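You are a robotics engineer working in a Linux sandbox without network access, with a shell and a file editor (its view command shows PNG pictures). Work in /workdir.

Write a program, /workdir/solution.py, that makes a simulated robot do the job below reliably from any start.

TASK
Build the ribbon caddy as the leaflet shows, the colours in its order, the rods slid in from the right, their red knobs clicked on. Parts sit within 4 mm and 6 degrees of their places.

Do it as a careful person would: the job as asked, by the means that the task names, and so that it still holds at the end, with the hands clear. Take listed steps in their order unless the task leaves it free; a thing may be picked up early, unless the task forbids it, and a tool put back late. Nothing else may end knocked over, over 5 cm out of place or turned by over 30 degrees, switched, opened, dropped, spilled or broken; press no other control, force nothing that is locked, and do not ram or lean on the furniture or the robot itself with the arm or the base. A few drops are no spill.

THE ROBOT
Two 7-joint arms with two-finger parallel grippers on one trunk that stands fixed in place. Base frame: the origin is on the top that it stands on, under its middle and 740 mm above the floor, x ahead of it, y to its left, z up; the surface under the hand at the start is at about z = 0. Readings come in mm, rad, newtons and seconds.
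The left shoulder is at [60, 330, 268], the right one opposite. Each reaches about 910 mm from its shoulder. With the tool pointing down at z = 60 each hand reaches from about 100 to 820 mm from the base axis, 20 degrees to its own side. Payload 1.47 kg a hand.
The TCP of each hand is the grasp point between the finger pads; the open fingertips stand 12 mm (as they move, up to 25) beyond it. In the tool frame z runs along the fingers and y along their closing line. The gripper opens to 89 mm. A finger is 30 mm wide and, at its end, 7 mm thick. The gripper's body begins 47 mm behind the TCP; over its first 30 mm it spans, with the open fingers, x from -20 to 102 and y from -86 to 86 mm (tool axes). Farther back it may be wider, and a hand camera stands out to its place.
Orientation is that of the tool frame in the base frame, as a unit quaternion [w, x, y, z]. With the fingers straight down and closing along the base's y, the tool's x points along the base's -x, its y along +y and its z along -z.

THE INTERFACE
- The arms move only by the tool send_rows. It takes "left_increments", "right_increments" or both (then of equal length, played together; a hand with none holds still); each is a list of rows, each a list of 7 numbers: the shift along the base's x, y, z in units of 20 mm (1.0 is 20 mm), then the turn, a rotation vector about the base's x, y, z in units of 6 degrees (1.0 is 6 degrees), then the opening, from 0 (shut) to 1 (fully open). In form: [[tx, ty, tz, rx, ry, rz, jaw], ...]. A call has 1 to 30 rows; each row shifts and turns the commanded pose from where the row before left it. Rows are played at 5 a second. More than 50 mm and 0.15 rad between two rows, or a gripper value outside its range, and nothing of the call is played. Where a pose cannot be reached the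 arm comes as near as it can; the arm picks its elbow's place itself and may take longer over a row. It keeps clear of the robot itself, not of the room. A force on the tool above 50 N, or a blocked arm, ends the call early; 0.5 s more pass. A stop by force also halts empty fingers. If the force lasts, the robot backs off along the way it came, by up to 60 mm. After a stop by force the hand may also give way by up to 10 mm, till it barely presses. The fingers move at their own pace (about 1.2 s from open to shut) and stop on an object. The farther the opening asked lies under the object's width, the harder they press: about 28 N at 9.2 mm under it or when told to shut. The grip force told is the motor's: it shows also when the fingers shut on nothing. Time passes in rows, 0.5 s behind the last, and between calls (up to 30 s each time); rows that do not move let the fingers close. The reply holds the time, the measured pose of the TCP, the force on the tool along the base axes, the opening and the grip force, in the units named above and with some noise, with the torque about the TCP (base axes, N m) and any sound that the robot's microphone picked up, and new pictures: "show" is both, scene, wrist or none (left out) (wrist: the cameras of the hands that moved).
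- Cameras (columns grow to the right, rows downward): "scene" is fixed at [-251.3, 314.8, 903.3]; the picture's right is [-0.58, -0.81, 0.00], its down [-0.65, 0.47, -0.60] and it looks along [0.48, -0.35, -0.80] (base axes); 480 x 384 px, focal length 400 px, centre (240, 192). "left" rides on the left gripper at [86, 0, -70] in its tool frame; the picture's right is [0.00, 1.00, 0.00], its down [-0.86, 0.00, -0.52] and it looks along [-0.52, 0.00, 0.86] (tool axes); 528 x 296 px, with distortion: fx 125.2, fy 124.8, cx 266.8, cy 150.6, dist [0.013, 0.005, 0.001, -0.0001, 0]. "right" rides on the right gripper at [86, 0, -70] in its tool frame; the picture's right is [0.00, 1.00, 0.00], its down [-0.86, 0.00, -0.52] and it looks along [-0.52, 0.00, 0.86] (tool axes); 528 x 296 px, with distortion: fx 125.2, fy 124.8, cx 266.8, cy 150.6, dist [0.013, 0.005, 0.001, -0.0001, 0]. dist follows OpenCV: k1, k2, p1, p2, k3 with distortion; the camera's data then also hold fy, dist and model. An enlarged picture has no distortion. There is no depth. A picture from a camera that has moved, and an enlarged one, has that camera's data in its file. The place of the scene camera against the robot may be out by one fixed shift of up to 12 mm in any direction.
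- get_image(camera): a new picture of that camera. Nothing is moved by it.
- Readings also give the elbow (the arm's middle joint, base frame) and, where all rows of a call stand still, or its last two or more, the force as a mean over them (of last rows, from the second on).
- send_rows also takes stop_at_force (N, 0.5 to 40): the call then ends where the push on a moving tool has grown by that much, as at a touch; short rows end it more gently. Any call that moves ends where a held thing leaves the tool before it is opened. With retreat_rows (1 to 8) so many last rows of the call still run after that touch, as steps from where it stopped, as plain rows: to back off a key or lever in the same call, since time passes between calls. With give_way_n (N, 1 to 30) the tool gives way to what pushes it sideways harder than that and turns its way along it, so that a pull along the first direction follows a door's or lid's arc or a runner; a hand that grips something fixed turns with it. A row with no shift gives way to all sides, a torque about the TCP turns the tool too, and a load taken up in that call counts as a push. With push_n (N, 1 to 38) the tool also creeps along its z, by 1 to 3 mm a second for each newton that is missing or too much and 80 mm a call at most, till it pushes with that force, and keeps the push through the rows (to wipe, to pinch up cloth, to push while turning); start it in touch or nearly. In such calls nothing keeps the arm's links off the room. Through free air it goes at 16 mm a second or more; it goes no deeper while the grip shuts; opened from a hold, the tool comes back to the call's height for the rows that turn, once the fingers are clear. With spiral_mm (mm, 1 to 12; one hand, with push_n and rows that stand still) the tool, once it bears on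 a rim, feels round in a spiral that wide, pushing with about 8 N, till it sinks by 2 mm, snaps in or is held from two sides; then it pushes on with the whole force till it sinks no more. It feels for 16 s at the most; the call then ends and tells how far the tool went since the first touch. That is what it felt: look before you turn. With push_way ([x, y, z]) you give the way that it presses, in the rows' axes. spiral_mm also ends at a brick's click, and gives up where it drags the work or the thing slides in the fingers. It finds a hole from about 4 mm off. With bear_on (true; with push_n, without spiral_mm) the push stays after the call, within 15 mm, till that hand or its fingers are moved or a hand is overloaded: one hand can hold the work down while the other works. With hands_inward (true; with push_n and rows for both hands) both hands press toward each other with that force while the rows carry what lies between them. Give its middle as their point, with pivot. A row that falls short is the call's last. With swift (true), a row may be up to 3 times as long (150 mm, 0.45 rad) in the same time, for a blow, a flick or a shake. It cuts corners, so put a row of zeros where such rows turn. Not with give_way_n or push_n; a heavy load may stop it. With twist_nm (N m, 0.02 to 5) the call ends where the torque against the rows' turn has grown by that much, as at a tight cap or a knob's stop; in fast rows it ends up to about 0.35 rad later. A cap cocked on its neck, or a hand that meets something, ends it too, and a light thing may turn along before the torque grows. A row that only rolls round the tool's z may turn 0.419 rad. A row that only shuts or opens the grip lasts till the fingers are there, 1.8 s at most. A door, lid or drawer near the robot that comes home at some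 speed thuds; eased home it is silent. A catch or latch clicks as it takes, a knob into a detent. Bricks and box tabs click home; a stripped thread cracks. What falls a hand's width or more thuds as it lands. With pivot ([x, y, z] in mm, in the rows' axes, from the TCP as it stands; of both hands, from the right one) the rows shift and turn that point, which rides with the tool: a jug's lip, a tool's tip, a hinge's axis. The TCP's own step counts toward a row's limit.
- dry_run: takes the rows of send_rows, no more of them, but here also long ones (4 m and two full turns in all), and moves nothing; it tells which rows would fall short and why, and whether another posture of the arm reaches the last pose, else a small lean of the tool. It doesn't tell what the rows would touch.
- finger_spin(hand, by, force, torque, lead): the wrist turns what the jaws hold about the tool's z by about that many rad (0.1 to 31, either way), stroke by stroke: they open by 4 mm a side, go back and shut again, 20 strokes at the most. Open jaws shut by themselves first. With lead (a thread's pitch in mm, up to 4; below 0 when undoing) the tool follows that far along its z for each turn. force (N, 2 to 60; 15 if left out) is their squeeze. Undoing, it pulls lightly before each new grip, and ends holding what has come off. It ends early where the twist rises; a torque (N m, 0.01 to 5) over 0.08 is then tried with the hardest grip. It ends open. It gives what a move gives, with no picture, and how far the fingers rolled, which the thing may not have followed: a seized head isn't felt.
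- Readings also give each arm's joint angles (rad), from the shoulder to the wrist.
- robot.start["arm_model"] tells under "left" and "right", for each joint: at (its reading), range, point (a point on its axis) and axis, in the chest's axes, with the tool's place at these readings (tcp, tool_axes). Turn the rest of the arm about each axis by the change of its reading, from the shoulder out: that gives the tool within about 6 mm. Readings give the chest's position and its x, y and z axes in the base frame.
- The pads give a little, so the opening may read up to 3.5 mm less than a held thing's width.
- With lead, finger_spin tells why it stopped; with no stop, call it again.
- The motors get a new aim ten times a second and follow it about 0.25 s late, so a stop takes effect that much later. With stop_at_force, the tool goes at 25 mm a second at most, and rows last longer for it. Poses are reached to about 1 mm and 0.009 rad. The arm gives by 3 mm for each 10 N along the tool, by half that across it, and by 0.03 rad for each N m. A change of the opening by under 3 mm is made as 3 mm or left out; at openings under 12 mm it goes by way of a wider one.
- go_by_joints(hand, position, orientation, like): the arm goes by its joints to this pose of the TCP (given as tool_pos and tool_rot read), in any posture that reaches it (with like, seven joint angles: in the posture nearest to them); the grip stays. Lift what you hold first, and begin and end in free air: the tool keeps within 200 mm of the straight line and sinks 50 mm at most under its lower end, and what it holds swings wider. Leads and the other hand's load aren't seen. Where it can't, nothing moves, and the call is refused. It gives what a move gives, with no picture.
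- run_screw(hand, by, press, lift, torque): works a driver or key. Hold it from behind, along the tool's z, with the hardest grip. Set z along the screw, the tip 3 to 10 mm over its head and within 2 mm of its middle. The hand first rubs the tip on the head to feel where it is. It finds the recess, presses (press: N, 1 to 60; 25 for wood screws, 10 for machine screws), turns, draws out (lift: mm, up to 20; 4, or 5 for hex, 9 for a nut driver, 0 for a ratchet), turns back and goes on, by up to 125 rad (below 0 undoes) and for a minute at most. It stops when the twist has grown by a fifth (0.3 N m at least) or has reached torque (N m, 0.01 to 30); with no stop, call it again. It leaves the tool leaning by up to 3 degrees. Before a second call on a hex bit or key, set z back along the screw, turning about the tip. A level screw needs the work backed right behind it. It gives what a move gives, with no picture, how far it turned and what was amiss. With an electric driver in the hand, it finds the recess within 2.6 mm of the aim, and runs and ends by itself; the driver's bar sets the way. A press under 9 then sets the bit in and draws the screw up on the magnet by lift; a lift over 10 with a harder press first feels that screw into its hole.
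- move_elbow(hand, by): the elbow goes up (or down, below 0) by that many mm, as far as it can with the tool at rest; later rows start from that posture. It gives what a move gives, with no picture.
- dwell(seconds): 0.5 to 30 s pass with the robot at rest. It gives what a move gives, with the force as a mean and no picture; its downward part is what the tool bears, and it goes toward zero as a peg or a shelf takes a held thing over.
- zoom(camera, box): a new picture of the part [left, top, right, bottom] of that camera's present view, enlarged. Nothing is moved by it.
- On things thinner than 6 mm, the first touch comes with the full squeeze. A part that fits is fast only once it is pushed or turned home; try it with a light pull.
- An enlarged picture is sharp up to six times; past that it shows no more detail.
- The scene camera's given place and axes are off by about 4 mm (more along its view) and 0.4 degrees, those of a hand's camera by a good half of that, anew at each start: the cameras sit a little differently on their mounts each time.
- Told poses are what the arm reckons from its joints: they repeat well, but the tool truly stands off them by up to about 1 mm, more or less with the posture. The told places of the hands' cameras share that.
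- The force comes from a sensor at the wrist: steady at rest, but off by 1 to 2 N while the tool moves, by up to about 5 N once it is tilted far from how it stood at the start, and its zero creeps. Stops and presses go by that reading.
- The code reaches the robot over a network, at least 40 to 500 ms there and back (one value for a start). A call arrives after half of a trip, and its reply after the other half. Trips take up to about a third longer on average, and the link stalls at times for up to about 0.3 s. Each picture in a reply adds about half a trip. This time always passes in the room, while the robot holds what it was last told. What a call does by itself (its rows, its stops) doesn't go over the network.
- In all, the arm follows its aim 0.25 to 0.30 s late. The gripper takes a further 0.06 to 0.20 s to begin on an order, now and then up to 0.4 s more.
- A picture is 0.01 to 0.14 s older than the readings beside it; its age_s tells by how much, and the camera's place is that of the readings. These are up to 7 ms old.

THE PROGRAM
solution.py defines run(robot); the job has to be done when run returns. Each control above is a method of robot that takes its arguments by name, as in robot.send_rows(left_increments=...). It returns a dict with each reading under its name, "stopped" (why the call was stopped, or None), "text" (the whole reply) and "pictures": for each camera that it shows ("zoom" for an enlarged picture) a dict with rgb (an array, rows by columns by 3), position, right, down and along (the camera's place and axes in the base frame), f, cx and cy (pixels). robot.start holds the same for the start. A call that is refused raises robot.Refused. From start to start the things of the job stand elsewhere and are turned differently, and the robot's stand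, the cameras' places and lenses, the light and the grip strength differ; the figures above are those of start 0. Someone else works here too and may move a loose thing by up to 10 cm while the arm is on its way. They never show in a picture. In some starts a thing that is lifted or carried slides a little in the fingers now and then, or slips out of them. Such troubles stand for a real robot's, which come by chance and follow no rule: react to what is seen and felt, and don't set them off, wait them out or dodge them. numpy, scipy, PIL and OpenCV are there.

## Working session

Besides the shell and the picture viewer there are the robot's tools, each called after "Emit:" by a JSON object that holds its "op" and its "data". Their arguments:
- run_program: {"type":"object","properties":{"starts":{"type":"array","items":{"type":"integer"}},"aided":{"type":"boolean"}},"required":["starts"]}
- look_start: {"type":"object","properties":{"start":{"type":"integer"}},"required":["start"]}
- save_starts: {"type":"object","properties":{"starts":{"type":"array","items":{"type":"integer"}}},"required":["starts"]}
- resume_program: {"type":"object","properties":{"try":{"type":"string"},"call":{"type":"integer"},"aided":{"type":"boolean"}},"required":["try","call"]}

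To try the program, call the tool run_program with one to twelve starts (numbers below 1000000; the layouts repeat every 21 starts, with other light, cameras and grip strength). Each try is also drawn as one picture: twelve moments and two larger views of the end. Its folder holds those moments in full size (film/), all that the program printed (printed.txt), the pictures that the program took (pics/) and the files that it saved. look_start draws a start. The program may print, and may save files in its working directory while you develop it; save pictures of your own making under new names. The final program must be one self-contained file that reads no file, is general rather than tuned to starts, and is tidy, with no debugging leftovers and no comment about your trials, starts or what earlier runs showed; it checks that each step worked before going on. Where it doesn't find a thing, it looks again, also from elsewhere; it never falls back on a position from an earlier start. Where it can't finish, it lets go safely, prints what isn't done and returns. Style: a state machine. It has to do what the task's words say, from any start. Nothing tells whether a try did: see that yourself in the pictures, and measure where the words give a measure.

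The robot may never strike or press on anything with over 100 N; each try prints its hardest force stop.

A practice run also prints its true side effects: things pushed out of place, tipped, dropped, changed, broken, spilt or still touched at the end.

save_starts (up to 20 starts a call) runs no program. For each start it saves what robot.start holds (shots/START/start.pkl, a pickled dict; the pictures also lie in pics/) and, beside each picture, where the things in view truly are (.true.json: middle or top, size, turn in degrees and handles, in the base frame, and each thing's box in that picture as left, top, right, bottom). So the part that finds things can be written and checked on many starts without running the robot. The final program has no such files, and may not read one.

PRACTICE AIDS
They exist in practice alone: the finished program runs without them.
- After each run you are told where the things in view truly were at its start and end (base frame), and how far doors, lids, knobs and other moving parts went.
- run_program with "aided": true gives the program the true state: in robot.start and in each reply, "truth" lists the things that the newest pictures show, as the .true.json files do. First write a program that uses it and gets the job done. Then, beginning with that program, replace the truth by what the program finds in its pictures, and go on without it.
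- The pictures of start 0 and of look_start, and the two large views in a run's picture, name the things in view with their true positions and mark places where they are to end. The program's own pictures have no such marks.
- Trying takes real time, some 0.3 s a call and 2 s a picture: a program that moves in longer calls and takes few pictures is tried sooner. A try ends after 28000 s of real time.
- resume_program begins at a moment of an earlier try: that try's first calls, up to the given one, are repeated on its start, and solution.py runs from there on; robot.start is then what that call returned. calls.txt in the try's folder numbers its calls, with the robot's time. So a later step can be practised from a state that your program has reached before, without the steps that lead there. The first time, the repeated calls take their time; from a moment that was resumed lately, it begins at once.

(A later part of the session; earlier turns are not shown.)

View /tmp/m.png

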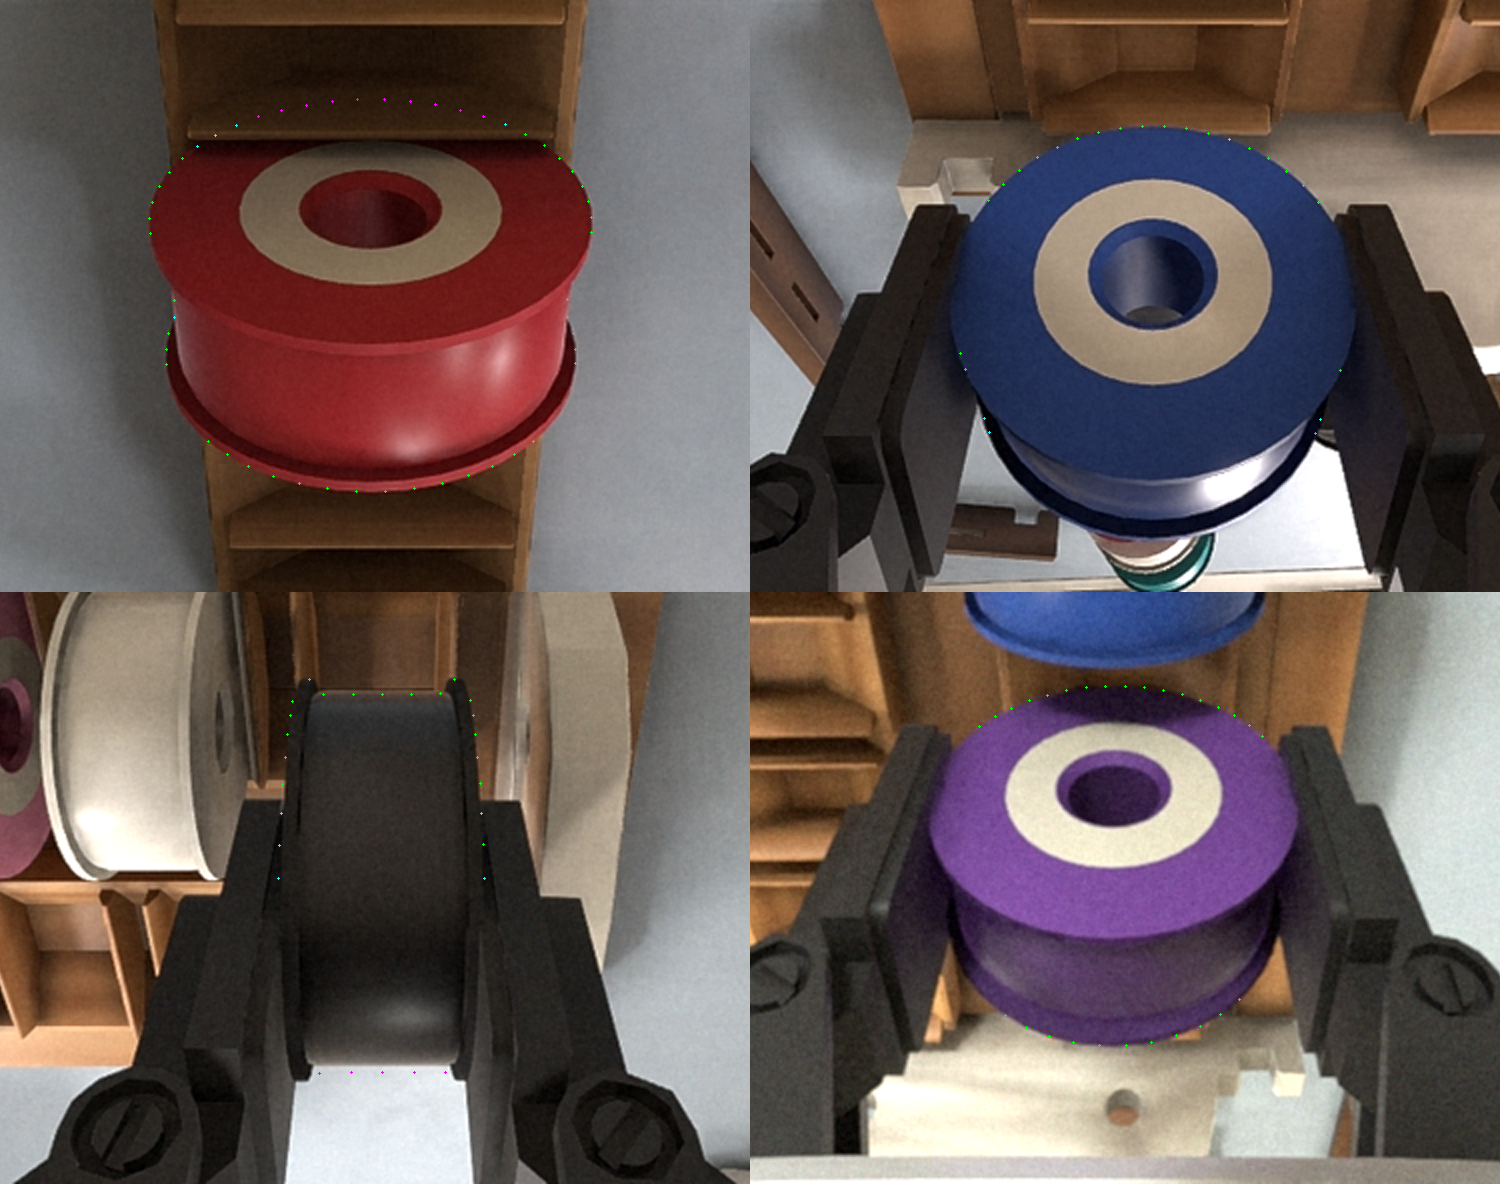

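```bash
cd /workdir && wc -l src/* && cat src/10_geom* src/20_kin* src/30_shapes*
```

```text
  100 src/10_geom.py
  146 src/20_kin.py
  152 src/30_shapes.py
  264 src/40_view.py
   98 src/45_find.py
  217 src/50_arm.py
  145 src/55_room.py
  159 src/60_parts.py
  193 src/65_eyes.py
  188 src/70_plan.py
  372 src/80_job.py
 2034 total
import collections
import enum
import functools
import itertools
import re

import cv2
import numpy as np
from scipy import ndimage
from scipy.linalg import block_diag
from scipy.spatial import ConvexHull
from scipy.spatial.transform import Rotation

# ---------------------------------------------------------------------------
# Poses: 4 x 4 matrices, in mm; angles in degrees unless they are joint angles
# ---------------------------------------------------------------------------

X, Y, Z = np.eye(3)


def shift(x, y=None, z=0.0):
    """A pure shift, from a vector or from its components."""
    pose = np.eye(4)
    pose[:3, 3] = x if y is None else (x, y, z)
    return pose


def spin(rotvec):
    """A pure turn, from a rotation vector in rad."""
    pose = np.eye(4)
    pose[:3, :3] = cv2.Rodrigues(np.asarray(rotvec, float))[0]
    return pose


def turn(axis, degrees):
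    return spin(axis * np.radians(degrees))


def flat_pose(x, y, yaw, z=0.0):
    return shift(x, y, z) @ turn(Z, yaw)


def inverse(pose):
    back = np.eye(4)
    back[:3, :3] = pose[:3, :3].T
    back[:3, 3] = -pose[:3, :3].T @ pose[:3, 3]
    return back


def apply(pose, points):
    return np.asarray(points, float) @ pose[:3, :3].T + pose[:3, 3]


def place(pose):
    return pose[:3, 3].copy()


def rotvec_between(start, end):
    """The turn from one pose to another, about the base axes, in rad."""
    return Rotation.from_matrix(end[:3, :3] @ start[:3, :3].T).as_rotvec()


def angle_between(start, end):
    return np.degrees(np.linalg.norm(rotvec_between(start, end)))


def distance(start, end):
    return np.linalg.norm(end[:3, 3] - start[:3, 3])


def between(start, end, share):
    """The pose at this share of the straight way from one pose to another."""
    pose = spin(share * rotvec_between(start, end)) @ start
    pose[:3, 3] = place(start) + share * (place(end) - place(start))
    return pose


def heading(vector):
    return np.degrees(np.arctan2(vector[1], vector[0]))


def wrap(degrees, period=360.0):
    return (degrees + period / 2) % period - period / 2


def unit(vector):
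    vector = np.asarray(vector, float)
    return vector / np.maximum(np.linalg.norm(vector, axis=-1, keepdims=True), 1e-9)


def tool_down(x, y, z, yaw):
    """The fingers straight down, with the camera's side towards yaw."""
    return flat_pose(x, y, yaw, z) @ turn(X, 180)


def slant(tool):
    """How far the fingers point from straight down."""
    return np.degrees(np.arccos(np.clip(-tool[2, 2], -1, 1)))


# ---------------------------------------------------------------------------
# The shape and the kinematics of an arm
# ---------------------------------------------------------------------------

FULL_OPENING = 88.9
CAMERA_BALL = np.array([(94.0, 0, -85, 25)])


def fingertip(width):
    """How far the fingertips stand beyond the TCP at this opening."""
    return float(np.interp(width, [0, 15, 29, 45, 59, 75, 89], [24.2, 24.8, 24.6, 23.3, 21.0, 17.0, 11.7]))


def ball_row(start, end, radius, count):
    """Balls (x, y, z, radius) evenly along a line."""
    return np.c_[np.linspace(start, end, count), np.full(count, float(radius))]


def finger_balls(width):
    """The two pads and the ribs behind them as balls in the tool frame."""
    tip, rows = fingertip(width), []
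    for side in (-1, 1):
        pad, rib = side * (width / 2 + 3.3), side * (width / 2 + 6.5)
        rows += [ball_row((x, pad, tip - 3.3), (x, pad, tip - 38), 3.3, 6) for x in (-12, -4, 4, 12)]
        rows += [ball_row((x, rib, tip - 14), (x, rib, tip - 44), 6.5, 5) for x in (-3, 3)]
    return np.vstack(rows)


def body_balls(width):
    """The rest of the gripper, with its camera, as balls in the tool frame."""
    tip = fingertip(width)
    rows = [ball_row((3, -30, -71), (3, 30, -71), 27, 3), ball_row((0, -18, -108), (0, 18, -108), 36, 2),
            ball_row((0, 0, -150), (0, 0, -258), 44, 4), CAMERA_BALL, [(60, 0, -110, 14), (-42, 0, -102, 27)]]
    rows += [ball_row((0, side * (width / 2 + 15.5), tip - 50), (0, side * (44 + 0.37 * width), tip - 72), 11, 3)
             for side in (-1, 1)]
    return np.vstack(rows)


def hand_balls(width):
    tip = fingertip(width)
    return np.vstack([body_balls(width), [(0, side * (width / 2 + 4), tip - 18, 22) for side in (-1, 1)]])


def moved_balls(pose, balls):
    return np.c_[apply(pose, balls[:, :3]), balls[:, 3]]


def ball_gap(first, second):
    """The least room between two sets of balls."""
    apart = np.linalg.norm(first[:, None, :3] - second[None, :, :3], axis=2)
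    return float((apart - first[:, None, 3] - second[None, :, 3]).min())


# The right arm's links with all joints at zero, from its shoulder: {joints before it: balls}. The left is its mirror.
LINK_BALLS = {
    0: np.vstack([ball_row((0, 0, -240), (0, 0, 0), 50, 8), [(0, 0, -285, 70), (-70, 0, -235, 28)]]),
    1: ball_row((0, 35, 0), (0, 70, 0), 52, 2),
    2: np.vstack([ball_row((0, 80, 45), (0, 60, 115), 52, 3), ball_row((0, 15, 130), (0, 0, 200), 52, 3)]),
    3: np.vstack([ball_row((10, 0, 235), (52, 0, 293), 50, 3), ball_row((52, -35, 293), (52, -68, 293), 48, 2)]),
    4: np.vstack([ball_row((35, -75, 325), (-15, -40, 390), 48, 3), ball_row((-25, -10, 410), (-25, 0, 480), 45, 3)]),
    5: np.vstack([ball_row((-25, -15, 520), (-25, -65, 635), 42, 4), [(-25, 0, 635, 44)]]),
    6: np.array([(-63.0, 0, 635, 46)]),
}
POST_BALLS = np.vstack([ball_row((0, 0, 20), (0, 0, 60), 48, 2), ball_row((50, 0, 92), (-75, 0, 92), 30, 5),
                        ball_row((-8, 0, 120), (-140, 0, 800), 26, 24)])


class Kinematics:
    """Where an arm's links are at given joint angles, and which angles reach a pose."""

    WRIST_SEEDS = ((0.0, 1.2), (1.3, 1.0), (-1.3, 1.0), (0.0, -0.7))

    def __init__(self, model, chest):
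        self.zero = np.array(model["at"])
        self.limits = np.array(model["range"])
        self.points = np.array(model["point"]) + chest
        self.axes = unit(model["axis"])
        self.shoulder = self.points[0]
        self.tool = shift(np.array(model["tcp"]) + chest)
        self.tool[:3, :3] = Rotation.from_matrix(np.array(model["tool_axes"]).T).as_matrix()
        upright = self.frames(np.zeros(7))
        mirror = np.array([1, np.sign(self.axes[0, 2]), 1, 1])
        self.links = {joint: moved_balls(inverse(upright[joint]) @ shift(self.shoulder), balls * mirror)
                      for joint, balls in LINK_BALLS.items()}

    def frames(self, joints):
        """How each link has moved from the model's posture, from the foot to the hand."""
        frames = [np.eye(4)]
        for point, axis, angle in zip(self.points, self.axes, joints - self.zero):
            step = spin(axis * angle)
            step[:3, 3] = point - step[:3, :3] @ point
            frames.append(frames[-1] @ step)
        return frames

    def tool_pose(self, joints):
        return self.frames(joints)[7] @ self.tool

    def balls(self, joints):
        """The balls of each link, and the tool's pose."""
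        frames = self.frames(joints)
        return [moved_balls(frames[joint], balls) for joint, balls in self.links.items()], frames[7] @ self.tool

    def postures(self, pose, swivel=0.0):
        """Joint angles that reach the pose well within their limits, with the third joint at swivel."""
        wrist = apply(pose, (0, 0, -247)) - self.shoulder
        if np.linalg.norm(wrist) > 720:
            return
        found = []
        for roll, pitch in self.WRIST_SEEDS:
            joints = np.array([np.radians(heading(wrist)) * self.axes[0, 2], 0, swivel, 2.0, roll, pitch, 0])
            frames = self.frames(joints)
            across, wanted = (frames[7] @ self.tool)[:3, 1], pose[:3, 1]
            joints[6] = np.arctan2(np.cross(across, wanted) @ frames[6][:3, :3] @ self.axes[6], across @ wanted)
            joints = self._converge(joints, pose)
            if joints is None:
                continue
            joints[::2] = wrap(joints[::2], 2 * np.pi)
            if self.is_easy(joints) and all(np.abs(joints - other).max() > 0.1 for other in found):
                found.append(joints)
                yield joints

    def follow(self, joints, pose):
        """The joint angles after a short straight move from these to the pose, or None."""
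        after = self._converge(joints, pose)
        return after if after is not None and self.is_easy(after) and np.abs(after - joints).max() < 1.3 else None

    def is_easy(self, joints):
        """Whether no joint is near a limit and the elbow is not stretched."""
        return np.minimum(joints - self.limits[:, 0], self.limits[:, 1] - joints).min() > 0.08 and joints[3] > 0.65

    def _converge(self, joints, pose):
        for _ in range(30):
            frames = np.array(self.frames(joints))
            tool = frames[7] @ self.tool
            error = np.r_[(place(pose) - place(tool)) / 300, rotvec_between(tool, pose)]
            if np.abs(error).max() < 5e-4:
                return joints
            axes = np.einsum("nij,nj->ni", frames[:7, :3, :3], self.axes)
            points = np.einsum("nij,nj->ni", frames[:7, :3, :3], self.points) + frames[:7, :3, 3]
            jacobian = np.c_[np.cross(axes, place(tool) - points) / 300, axes].T
            jacobian[:, 2] = 0
            step = jacobian.T @ np.linalg.solve(jacobian @ jacobian.T + 1e-4 * np.eye(6), error)
            joints = joints + step * min(1.0, 0.5 / np.abs(step).max())
        return None


# ---------------------------------------------------------------------------
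# Shapes: unions of convex solids
# ---------------------------------------------------------------------------

def block(xs, ys, zs):
    return np.array(list(itertools.product(xs, ys, zs)), float)


def plate(outline, half):
    """A convex outline of (y, z) points, given thickness along x."""
    return np.array([(x, y, z) for y, z in outline for x in (-half, half)], float)


def lathe(profile, sides=32):
    """A convex profile of (x, radius) points, turned about x."""
    angles = np.linspace(0, 2 * np.pi, sides, endpoint=False)
    return np.array([(x, radius * np.cos(a), radius * np.sin(a)) for x, radius in profile for a in angles])


class Shape:
    """Convex solids, with points along their edges for fitting and boxes for keeping clear."""

    def __init__(self, solids, spacing=4.0, hub=0.0, most=100):
        """Within the radius hub about the x axis, the surface does not have the colour of the rest. No edge gets
        more points than most, so that the ends of a long thing count as well as its sides."""
        self.hub = hub
        self.corners = np.vstack(solids)
        self.low, self.high = self.corners.min(0), self.corners.max(0)
        self.middle = (self.low + self.high) / 2
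        self.radius = np.linalg.norm(self.corners - self.middle, axis=1).max()
        self.boxes = np.array([(solid.min(0), solid.max(0)) for solid in solids])
        self.planes, edges = [], []
        for solid in solids:
            hull = ConvexHull(solid)
            self.planes.append(np.unique(hull.equations.round(6), axis=0))
            edges += self._edge_points(hull, spacing, most)
        self.points, self.tangents, self.first_faces, self.second_faces = np.array(edges).transpose(1, 0, 2)
        spread = self.points[np.unique((self.points / 12).round(), axis=0, return_index=True)[1]]
        scatter = np.random.default_rng(0).uniform(self.low, self.high, (2000, 3))
        self.inner = scatter[self.holds(scatter)][:250]
        self.balls = np.c_[spread, np.full(len(spread), 3.0)]

    @staticmethod
    def _edge_points(hull, spacing, most):
        edges = []
        for face, neighbours in enumerate(hull.neighbors):
            for corner, neighbour in enumerate(neighbours):
                normals = hull.equations[[face, neighbour], :3]
                if face < neighbour and normals[0] @ normals[1] < 0.99999:
                    start, end = hull.points[np.delete(hull.simplices[face], corner)]
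                    count = np.clip(round(np.linalg.norm(end - start) / spacing), 1, most)
                    edges += [(start + (end - start) * (k + 0.5) / count, unit(end - start), *normals)
                              for k in range(count)]
        return edges

    def hit(self, eye, points):
        """At what share of the way from the eye to each point the line of sight enters the shape, or infinity."""
        rays = points - eye
        share = np.full(len(points), np.inf)
        near = np.linalg.norm(np.cross(unit(rays), self.middle - eye), axis=1) < self.radius
        for planes in self.planes if near.any() else ():
            slope = rays[near] @ planes[:, :3].T + 1e-12
            cross = -(planes[:, :3] @ eye + planes[:, 3]) / slope
            enter, leave = np.where(slope < 0, cross, 0).max(1), np.where(slope > 0, cross, np.inf).min(1)
            share[near] = np.minimum(share[near], np.where(enter < leave, enter, np.inf))
        return share

    def holds(self, points):
        """Which points lie inside the shape."""
        return np.any([(points @ planes[:, :3].T + planes[:, 3] <= 0).all(-1) for planes in self.planes], axis=0)

    def gaps(self, points):
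        """How far each point is at least from the nearest solid, below zero inside one."""
        beyond = np.maximum(self.boxes[:, 0] - points[:, None], points[:, None] - self.boxes[:, 1])
        from_boxes = np.linalg.norm(np.maximum(beyond, 0), axis=2) + np.minimum(beyond.max(2), 0)
        from_faces = np.transpose([(points @ planes[:, :3].T + planes[:, 3]).max(1) for planes in self.planes])
        return np.maximum(from_boxes, from_faces).min(1)


@functools.cache
def gripper_shape(width):
    """What the gripper hides from a camera, a little enlarged, in the tool frame."""
    tip, inner = fingertip(width), width / 2 - 1.5
    solids = [np.vstack([block((-24, 33), (-54, 54), (-46,)), block((-45, 45), (-54, 54), (-290,))])]
    for side in (-1, 1):
        solids += [block((-18, 18), (side * inner, side * (inner + 10)), (tip + 1.5, tip - 42)),
                   block((-13, 13), (side * inner, side * (inner + 17)), (tip - 7, tip - 42)),
                   np.vstack([block((-18, 18), (side * inner, side * (inner + 20)), (tip - 39,)),
                              block((-18, 18), (side * 5, side * (58 + 0.37 * width)), (tip - 70,))])]
    return Shape(solids + [block((74, 114), (-18, 18), (-105, -82))], 500)


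def panel_solids():
    arch = ((68.2, 31), (62, 54), (50, 64), (18, 68))
    tab = ((72, 0), (74, 2), (74.4, 30.2), (73, 31.7))
    ear = ((85.6, 20), (85.6, 30.2), (87, 31.7), (94, 31.7), (94, 20))
    solids = [plate([(side * y, z) for y, z in half for side in (-1, 1)], 6) for half in (arch, tab)]
    for side in (-1, 1):
        solids += [block((-6, 6), (side * 70, side * 94), (12.3, 24)), plate([(side * y, z) for y, z in ear], 6)]
    return solids


# Each part is drawn as it sits in the caddy: x to the right, y to the back, z up.
ROW = 39.0
BASE = Shape([block((-133, 133), (-95, 95), (4, 24))]
             + [block((-93, 93), (row - half, row + half), (23, top))
                for row in (-ROW, ROW) for half, top in ((27, 34), (21, 40))], 6)
PANEL = Shape(panel_solids(), 3)
REEL = Shape([lathe([(-11, 27), (-9, 27)], 48), lathe([(-10, 25), (10, 25)], 48), lathe([(9, 27), (11, 27)], 48)],
             hub=18)
ROD = Shape([lathe([(-245, 3), (-238, 5), (1, 5)], 24), lathe([(0, 12), (15, 12), (20, 9)], 24)], 3, most=24)
KNOB = Shape([lathe([(0, 12), (-16, 12), (-22, 8)])], 2)
BAR = Shape([block((-128, 128), (-5, 5), (8, 24))]
            + [block(xs, (-5, 5), (0, 9)) for xs in ((-128, -115.7), (-102.3, 102.3), (115.7, 128))], 1.5, most=20)

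# What else stands on the table. A holder is drawn about the part that lies in it.
TRAY = Shape([block((-22, 22), (-27, 27), (-31, -17.5)), block((-22, 22), (-21, 21), (-31, -11.5))], 50)
PANEL_RACK = Shape([block((-24, 24), (-54, 54), (-6, 12))], 50)
ROD_RACK = Shape([block((-196, -26), (-28, 28), (-17, 6))], 50)
LEAFLET = Shape([block((25 * step - 5, 230), (-235, 235), (0, 45 * step + 45)) for step in range(6)], 500)
COLUMN = Shape([lathe([(0, 66), (16, 66)], 16), lathe([(0, 54), (320, 54)], 16)], 500)
POST = Shape([lathe([(0, 56), (125, 60)], 16)], 500)
BEYOND_TABLE = Shape([block((-300, 900), (-400, 400), (0, 300))], 500)


class Thing:
    """Something of known shape and colour, with the pose where it is believed to be."""

    carrier = None  # what it is so closely fitted into that its outline tells where that is

    def __init__(self, name, shape, colour=None, pose=None):
        self.name, self.shape, self.pose = name, shape, pose
        self.colour = self.edge_colour = colour

    def corners(self):
        return apply(self.pose, block(*zip(self.shape.low, self.shape.high)))

    def middle(self):
        return apply(self.pose, self.shape.middle)

    def lowest(self):
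        return apply(self.pose, self.shape.corners)[:, 2].min()

    def hit(self, eye, points):
        back = inverse(self.pose)
        return self.shape.hit(apply(back, eye), apply(back, points))

    def gap(self, balls):
        """The least room between these balls and the thing."""
        return float((self.shape.gaps(apply(inverse(self.pose), balls[:, :3])) - balls[:, 3]).min())
```

```bash
cd /workdir && cat src/40_view* src/45_find*
```

```text
# ---------------------------------------------------------------------------
# Pictures: colours, outlines and the fitting of poses
# ---------------------------------------------------------------------------

# A colour is told by its tint (log red over blue, log green over the two), once the camera's cast is taken
# out, and by its log brightness over the table's.
TABLE_TINT = np.array([-0.1, 0.0])
# name: hue (the tint's direction), (least, most) strength of the tint, tolerance across it, (least, most) brightness
COLOURS = {
    "table": (180, (0.01, 0.22), 0.06, (-1.0, 0.8)),
    "cream": (6, (0.01, 0.25), 0.06, (-1.2, 1.0)),
    "beech": (7, (0.27, 0.62), 0.05, (-0.7, 1.0)),
    "shaded beech": (7, (0.25, 0.65), 0.06, (-1.8, 1.0)),
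    "oak": (1, (0.38, 1.20), 0.10, (-1.6, 0.8)),
    "walnut": (-4, (0.15, 0.72), 0.07, (-2.2, -0.25)),
    "glossy walnut": (-4, (0.12, 1.00), 0.08, (-3.0, 0.0)),
    "label": (-29, (0.35, 1.70), 0.16, (-2.4, 0.6)),
    "red": (-29, (0.62, 1.90), 0.17, (-1.8, 0.8)),
    "rosy": (-25, (0.12, 1.90), 0.17, (-2.5, 0.9)),
    "orange": (2, (0.92, 2.10), 0.16, (-1.2, 0.9)),
    "yellow": (19, (0.70, 2.30), 0.17, (-1.4, 0.9)),
    "green": (94, (0.28, 1.10), 0.22, (-1.8, 0.6)),
    "teal": (154, (0.40, 1.80), 0.20, (-1.8, 0.6)),
    "blue": (189, (0.42, 1.50), 0.16, (-2.0, 0.6)),
    "purple": (251, (0.28, 1.00), 0.18, (-2.0, 0.6)),
    "pink": (-41, (0.22, 0.78), 0.13, (-1.2, 0.9)),
    "white": (6, (0.01, 0.28), 0.08, (-0.9, 1.0)),
    "black": (-3, (-0.05, 0.36), 0.10, (-4.0, -0.72)),
}


def tints(rgb):
    level = np.log(np.asarray(rgb, np.float32) + 6)
    red, green, blue = np.moveaxis(level, -1, 0)
    return np.stack([red - blue, green - (red + blue) / 2, level.max(-1)], -1)


def table_tint(rgb):
    """The tint and brightness of the table, which is the bluest of the pale things in a picture."""
    values = tints(cv2.blur(rgb, (3, 3))[::3, ::3]).reshape(-1, 3)
    pale = (np.abs(values[:, 0]) < 0.6) & (np.abs(values[:, 1]) < 0.15) & (values[:, 2] > np.log(60))
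    values = values[pale] if pale.sum() > 50 else values
    least, most = np.percentile(values[:, 0], [8, 40])
    return np.median(values[(values[:, 0] >= least) & (values[:, 0] <= most)], axis=0)


def within(value, least, most, softness):
    return np.clip(0.5 + np.minimum(value - least, most - value) / softness, 0, 1)


def camera_pose(picture):
    pose = shift(picture["position"])
    axes = np.c_[picture["right"], picture["down"], picture["along"]]
    pose[:3, :3] = Rotation.from_matrix(axes).as_matrix()
    return pose


class Offset:
    """How a camera truly stands off its told pose, with the doubt about that along and about its axes."""

    MOUNT, POSTURE = (1.5, 1.5, 2.0, 0.2, 0.2, 0.2), (1.0, 1.0, 1.0, 0.1, 0.1, 0.1)

    def __init__(self, spread):
        self.pose, self.doubt = np.eye(4), np.diag(np.square(spread))


class View:
    """An enlarged picture from a hand's camera, with the grippers as they stood."""

    def __init__(self, picture, arm, offset=None):
        self.arm, self.rgb = arm, np.ascontiguousarray(picture["rgb"])
        self.smooth = cv2.GaussianBlur(self.rgb.astype(np.float32), (0, 0), 0.7)
        self.focal, self.centre = picture["f"], np.array([picture["cx"], picture["cy"]]) - 0.5
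        self.told_camera = camera_pose(picture)
        self.offset = offset or Offset(Offset.POSTURE)
        self.brightness = table_tint(self.rgb)[2]
        self.grippers = [arm.gripper(), arm.other.gripper()]

    @property
    def camera(self):
        return self.told_camera @ self.arm.mount.pose @ self.offset.pose

    def project(self, points):
        """Pixels and depths of points; those behind the camera land far outside the picture."""
        local = apply(inverse(self.camera), points)
        depth = np.maximum(local[..., 2], 1e-3)
        return self.focal * local[..., :2] / depth[..., None] + self.centre, depth

    def rays(self, pixels):
        return np.c_[(pixels - self.centre) / self.focal, np.ones(len(pixels))] @ self.camera[:3, :3].T

    def shows(self, pixels, border=0):
        return ((pixels >= border) & (pixels <= np.array(self.rgb.shape[1::-1]) - 1 - border)).all(-1)

    def sample(self, pixels):
        """The colours at a two-dimensional array of pixels."""
        pixels = np.clip(pixels, -10, 2000).astype(np.float32)
        return cv2.remap(self.smooth, pixels, None, cv2.INTER_LINEAR, borderMode=cv2.BORDER_REPLICATE)

    def likeness(self, rgb, colour):
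        """From 0 to 1: how well these values of the picture agree with the colour."""
        hue, (least, most), across, (darkest, brightest) = COLOURS[colour]
        values = tints(rgb)
        seen = values[..., :2] - (self.arm.table_tint - TABLE_TINT)
        way = turn(Z, hue)[:2, 0]
        return (within(seen @ way, least, most, 0.03 + 0.12 * most)
                * within(seen @ (-way[1], way[0]), -across, across, 0.6 * across)
                * within(values[..., 2] - self.brightness, darkest, brightest, 0.25))

    def unhidden(self, points, things):
        """Which points no gripper and none of the things hides."""
        free = np.ones(len(points), bool)
        for thing in self.grippers + list(things):
            free &= thing.hit(place(self.camera), points) > 0.995
        return free

    def open_pixels(self, things):
        """1 where the picture shows the room and 0 where it shows a gripper or one of the things."""
        height, width = self.rgb.shape[:2]
        pixels = np.mgrid[2:height:4, 2:width:4][::-1].transpose(1, 2, 0)
        free = self.unhidden(place(self.camera) + 1000 * self.rays(pixels.reshape(-1, 2)), things)
        return cv2.resize(free.reshape(pixels.shape[:2]).astype(np.float32), (width, height))

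    def surface(self, thing, others):
        """How well the picture agrees with the thing's colour, at a spread of the spots where the thing should show."""
        eye, points = place(self.camera), apply(thing.pose, thing.shape.inner)
        points = eye + np.minimum(thing.hit(eye, points), 1)[:, None] * (points - eye)
        points = points[np.linalg.norm(apply(inverse(thing.pose), points)[:, 1:], axis=1) >= thing.shape.hub]
        pixels = self.project(points)[0]
        pixels = pixels[self.shows(pixels) & self.unhidden(points, [other for other in others if other is not thing])]
        return self.likeness(self.sample(pixels[None])[0], thing.colour) if len(pixels) else np.zeros(0)

    def outline(self, thing, others):
        """Points of the thing's outline that should show here, with their pixels, outward normals and mm a pixel."""
        shape, eye = thing.shape, place(self.camera)
        sight = unit(shape.points - apply(inverse(thing.pose), eye))
        facing = -np.array([(faces * sight).sum(1) for faces in (shape.first_faces, shape.second_faces)])
        # A flat face seen at a glancing angle may mirror the table, so that either of its edges looks like the outline.
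        glancing = (facing.max(0) < 0.33) & ((shape.first_faces * shape.second_faces).sum(1) < 0.1)
        rim = ((facing[0] > 0) != (facing[1] > 0)) & ~glancing
        outward = unit(np.cross(shape.tangents[rim], sight[rim]))
        outward *= np.sign((outward * (shape.first_faces + shape.second_faces)[rim]).sum(1))[:, None]
        points, outward = apply(thing.pose, shape.points[rim]), outward @ thing.pose[:3, :3].T
        pixels, depth = self.project(points)
        along = unit(self.project(points + shape.tangents[rim] @ thing.pose[:3, :3].T)[0] - pixels)
        normals = along[:, ::-1] * (1, -1)
        normals *= np.sign((normals * (self.project(points + outward)[0] - pixels)).sum(1))[:, None]
        keep = self.shows(pixels, 4) & np.isinf(thing.hit(eye, points + 0.3 * outward))
        keep &= np.isinf(thing.hit(eye, points + 1.5 * outward))
        for side in (-1.0, 1.0):
            keep[keep] = self.unhidden((points + side * outward)[keep], others)
        return points[keep], pixels[keep], normals[keep], depth[keep] / self.focal

    def edges(self, pixels, normals, reach, colour):
        """How far out along each normal the colour ends, within reach, in pixels; NaN where it does not."""
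        span = int(min(reach.max(), 60)) + 5
        steps = np.arange(-span, span + 0.1, 0.5)
        lines = pixels[:, None] + steps[None, :, None] * normals[:, None]
        along = (normals[:, ::-1] * (1, -1))[:, None]
        profile = np.mean([self.sample(lines + k * along) for k in (-1.5, 0, 1.5)], axis=0)
        like = ndimage.uniform_filter1d(self.likeness(profile, colour), 3, axis=1)
        slope = np.linalg.norm(ndimage.gaussian_filter1d(profile, 1.5, axis=1, order=1), axis=2)
        before, after = np.roll(slope, 1, 1), np.roll(slope, -1, 1)
        score = np.roll(like, 5, 1) * (1.25 - np.roll(like, -5, 1)) * np.sqrt(np.maximum(slope - 0.5, 0))
        score *= (slope >= before) & (slope > after) & (np.abs(steps) <= np.minimum(reach, span - 4)[:, None])
        best = (np.arange(len(pixels)), (score * (1 - 0.5 * (steps / reach[:, None]) ** 2)).argmax(1))
        fine = 0.25 * (after - before)[best] / np.maximum((2 * slope - before - after)[best], 1e-6)
        return np.where(score[best] > 0.25, steps[best[1]] + fine, np.nan)


class Match:
    """A thing's outline in one view, each point paired with the plane of sight through the edge found for it."""

    def __init__(self, view, thing, others, reach):
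        self.view, self.thing, self.body = view, thing, thing.carrier or thing
        points, pixels, normals, scale = view.outline(thing, [other for other in others if other is not thing])
        self.expected = len(points)
        out = view.edges(pixels, normals, np.maximum(reach / scale, 2.0), thing.edge_colour) if len(points) else scale
        found = np.isfinite(out)
        pixels, normals = (pixels + out[:, None] * normals)[found], normals[found]
        planes = unit(np.cross(view.rays(pixels), view.rays(pixels + normals[:, ::-1] * (1, -1))))
        self.points = apply(inverse(thing.pose), points[found])
        self.planes = planes @ view.camera[:3, :3]
        self.noise = 0.1 + 0.5 * scale[found]

    def misses(self):
        """The points and the planes' normals in the base frame, and how far each point is off its plane."""
        points, planes = apply(self.thing.pose, self.points), self.planes @ self.view.camera[:3, :3].T
        return points, planes, ((points - place(self.view.camera)) * planes).sum(1)


SWELL = 0.25


def twist_pose(twist):
    return shift(twist[:3]) @ spin(np.radians(twist[3:]))


def twist_slopes(frame, points, planes):
    """How the misses grow with shifts along and turns about the axes of a frame."""
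    axes = frame[:3, :3]
    return np.c_[planes @ axes, np.radians(np.cross(points - place(frame), planes) @ axes)]


def fit(doubts, views, others=(), reach=6.0, offsets=()):
    """Move things till their outlines lie on the edges in the views.

    doubts holds for each thing the covariance of its pose, along and about its own axes through its middle. The
    given offsets of cameras are corrected as well. Gives for each thing the share of its outline that was found
    where it now stands.
    """
    unknowns = [*doubts, *offsets]
    columns = {one: slice(6 * k, 6 * k + 6) for k, one in enumerate(unknowns)}
    total = np.zeros(6 * len(unknowns))
    doubt = block_diag(*doubts.values(), *(offset.doubt for offset in offsets))
    stiffness = np.linalg.inv(doubt + 1e-8 * np.eye(len(total)))
    reaches = [reach] + [reach * 0.55 ** k for k in range(8) if reach * 0.55 ** k > 1.5] + [1.5]
    pieces = [*doubts, *(other for other in others if other.carrier in doubts)]
    for width in reaches:
        matches = [Match(view, piece, others, width) for view in views for piece in pieces]
        for softness in (0.5 * width, 0.25 * width, 0.1 * width, 0.0):
            normal, pull = stiffness.copy(), stiffness @ total
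            for match in matches:
                points, planes, miss = match.misses()
                slopes = np.zeros((len(miss), len(total)))
                frame = match.body.pose @ shift(match.body.shape.middle)
                slopes[:, columns[match.body]] = twist_slopes(frame, points, planes)
                for offset in (match.view.offset, match.view.arm.mount):
                    if offset in columns:
                        slopes[:, columns[offset]] = -twist_slopes(match.view.camera, points, planes)
                weight = 1 / (1 + (miss / (match.noise + softness)) ** 2) / (2 * match.noise) ** 2
                # Blur may swell or shrink a whole outline a little, which must not pass for a change of distance.
                swell, firmness = weight @ slopes, weight.sum() + 1 / SWELL ** 2
                normal += slopes.T @ (weight[:, None] * slopes) - np.outer(swell, swell) / firmness
                pull += slopes.T @ (weight * miss) - swell * (weight @ miss) / firmness
            step = -np.linalg.solve(normal, pull)
            total += step
            for thing in doubts:
                middle = thing.shape.middle
                thing.pose = thing.pose @ shift(middle) @ twist_pose(step[columns[thing]]) @ shift(-middle)
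            for offset in offsets:
                offset.pose = offset.pose @ twist_pose(step[columns[offset]])
    return {thing: sum((np.abs(m.misses()[2]) < 0.4 + 2 * m.noise).sum() for m in matches if m.body is thing)
            / max(sum(m.expected for m in matches if m.body is thing), 20) for thing in doubts}


def best_fit(thing, doubt, guesses, views, others, reach):
    """Fit the thing from one guess after another till one agrees well; gives the best share of its outline."""
    found = []
    for guess in guesses:
        thing.pose = guess
        found.append((fit({thing: doubt}, views, others, reach)[thing] + 0.05 * (not found), thing.pose))
        if found[-1][0] > 0.85:
            break
    share, thing.pose = max(found, key=lambda entry: entry[0])
    return share


def fill(thing, views, others):
    """The share of the thing's visible surface that has its colour."""
    values = np.concatenate([view.surface(thing, others) for view in views])
    return float(values.sum() / max(len(values), 10))


# ---------------------------------------------------------------------------
# Finding things on the table
# ---------------------------------------------------------------------------

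def plane_doubt(normal, within_plane, across, tilt, turns=True):
    """The doubt, along and about a thing's axes, if it can only slide and turn in the plane with this normal."""
    along = np.outer(normal, normal)
    flat = np.eye(3) - along
    twist = within_plane if turns else tilt
    return block_diag(within_plane ** 2 * flat + across ** 2 * along, tilt ** 2 * flat + twist ** 2 * along)


def slide_doubt(part, spread):
    return plane_doubt(part.in_hand[1, :3], spread, 0.5, 0.5, part.turn_shows())


def level_doubt(thing, within_plane=6.0, across=0.5, tilt=0.0):
    return plane_doubt(thing.pose[2, :3], within_plane, across, tilt)


class Chart:
    """A map of part of the table as from above, merged from several views."""

    CELL = 2.0

    def __init__(self, views, low, high, screens=()):
        """The screens are things that hide the table and are left out of the map."""
        self.views = views
        self.grid = np.mgrid[low[0]:high[0]:self.CELL, low[1]:high[1]:self.CELL, 0:1][..., 0].transpose(1, 2, 0)
        self.open = [view.open_pixels(screens) for view in views]

    def layer(self, colour, height):
        """How much each cell looks like the colour in all the views, were it at this height."""
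        points = self.grid + height * Z
        total, weights = np.zeros(points.shape[:2]), np.full(points.shape[:2], 1e-4)
        for view, open_pixels in zip(self.views, self.open):
            pixels = np.clip(view.project(points)[0], -10, 2000).astype(np.float32)
            weight = cv2.remap(open_pixels, pixels, None, cv2.INTER_NEAREST)
            weight = weight * unit(points - place(view.camera))[..., 2] ** 4
            like = view.likeness(view.smooth, colour).astype(np.float32)
            total += weight * cv2.remap(like, pixels, None, cv2.INTER_LINEAR, borderMode=cv2.BORDER_REPLICATE)
            weights += weight
        return (total / weights).astype(np.float32) ** 2

    def spots(self, shape, colour, stance, height, count):
        """The poses, best first, where a slice through the shape in this stance best matches the colour."""
        layer = self.layer(colour, height)
        centred = shift(-apply(stance, shape.middle) * (1, 1, 0)) @ stance
        half = int(shape.radius / self.CELL) + 8
        cells = np.mgrid[-half:half + 1, -half:half + 1, 0:1][..., 0].transpose(1, 2, 0) * self.CELL + height * Z
        inside = shape.holds(apply(inverse(centred), cells))
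        away = ndimage.distance_transform_edt(~inside) * self.CELL
        ring = (away > 3) & (away < 13)
        stencil = (inside / inside.sum() - 0.7 * ring / ring.sum()).astype(np.float32)
        best, best_yaw = np.zeros_like(layer), np.zeros_like(layer)
        for yaw in np.arange(0, 180, np.clip(300 / shape.radius, 2.5, 15)):
            turned = cv2.warpAffine(stencil, cv2.getRotationMatrix2D((half, half), yaw, 1), stencil.shape)
            score = cv2.filter2D(layer, -1, turned, borderType=cv2.BORDER_CONSTANT)
            best_yaw[score > best] = yaw
            best = np.maximum(best, score)
        spots = []
        yaws = (0, 180) if shape.radius > 50 else (0, 40, -40, 90, 180)
        while len(spots) < len(yaws) * count and best.max() > 0.15:
            cell = np.unravel_index(best.argmax(), best.shape)
            level = flat_pose(*self.grid[cell][:2], best_yaw[cell])
            spots += [level @ turn(Z, yaw) @ centred for yaw in yaws]
            extent = np.abs(cells[inside][:, :2]).max(0) + 8
            best[(np.abs(apply(inverse(level), self.grid)[..., :2]) < extent).all(-1)] = 0
        return spots

    def nearest_views(self, point):
        showing = [view for view in self.views if view.shows(view.project(point)[0])]
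        return sorted(showing, key=lambda view: np.linalg.norm(place(view.camera) - point))[:3]

    def merit(self, thing, others, reach):
        """Fit the thing on its level, and tell from 0 to 1 how well the pictures bear it out."""
        views = self.nearest_views(thing.middle())
        if not views:
            return 0.0
        return fit({thing: level_doubt(thing)}, views, others, reach)[thing] * fill(thing, views, others)

    def find(self, thing, stances, count, others=()):
        """Up to count places where the thing may be, best first: each a merit, a pose and a stance."""
        found, before = [], thing.pose
        for stance in stances:
            for pose in self.spots(thing.shape, thing.colour, stance.pose, stance.height, count + 2):
                thing.pose = pose
                found.append((self.merit(thing, others, 8), thing.pose, stance))
        thing.pose = before
        distinct, rivals = [], [other for other in others if other is not thing]
        for merit, pose, stance in sorted(found, key=lambda entry: -entry[0]):
            inner = apply(pose, thing.shape.inner)
            if all(other.shape.holds(apply(inverse(other.pose), inner)).mean() < 0.15 for other in rivals):
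                distinct.append((merit, pose, stance))
                rivals.append(Thing(thing.name, thing.shape, pose=pose))
        return distinct[:count]
```

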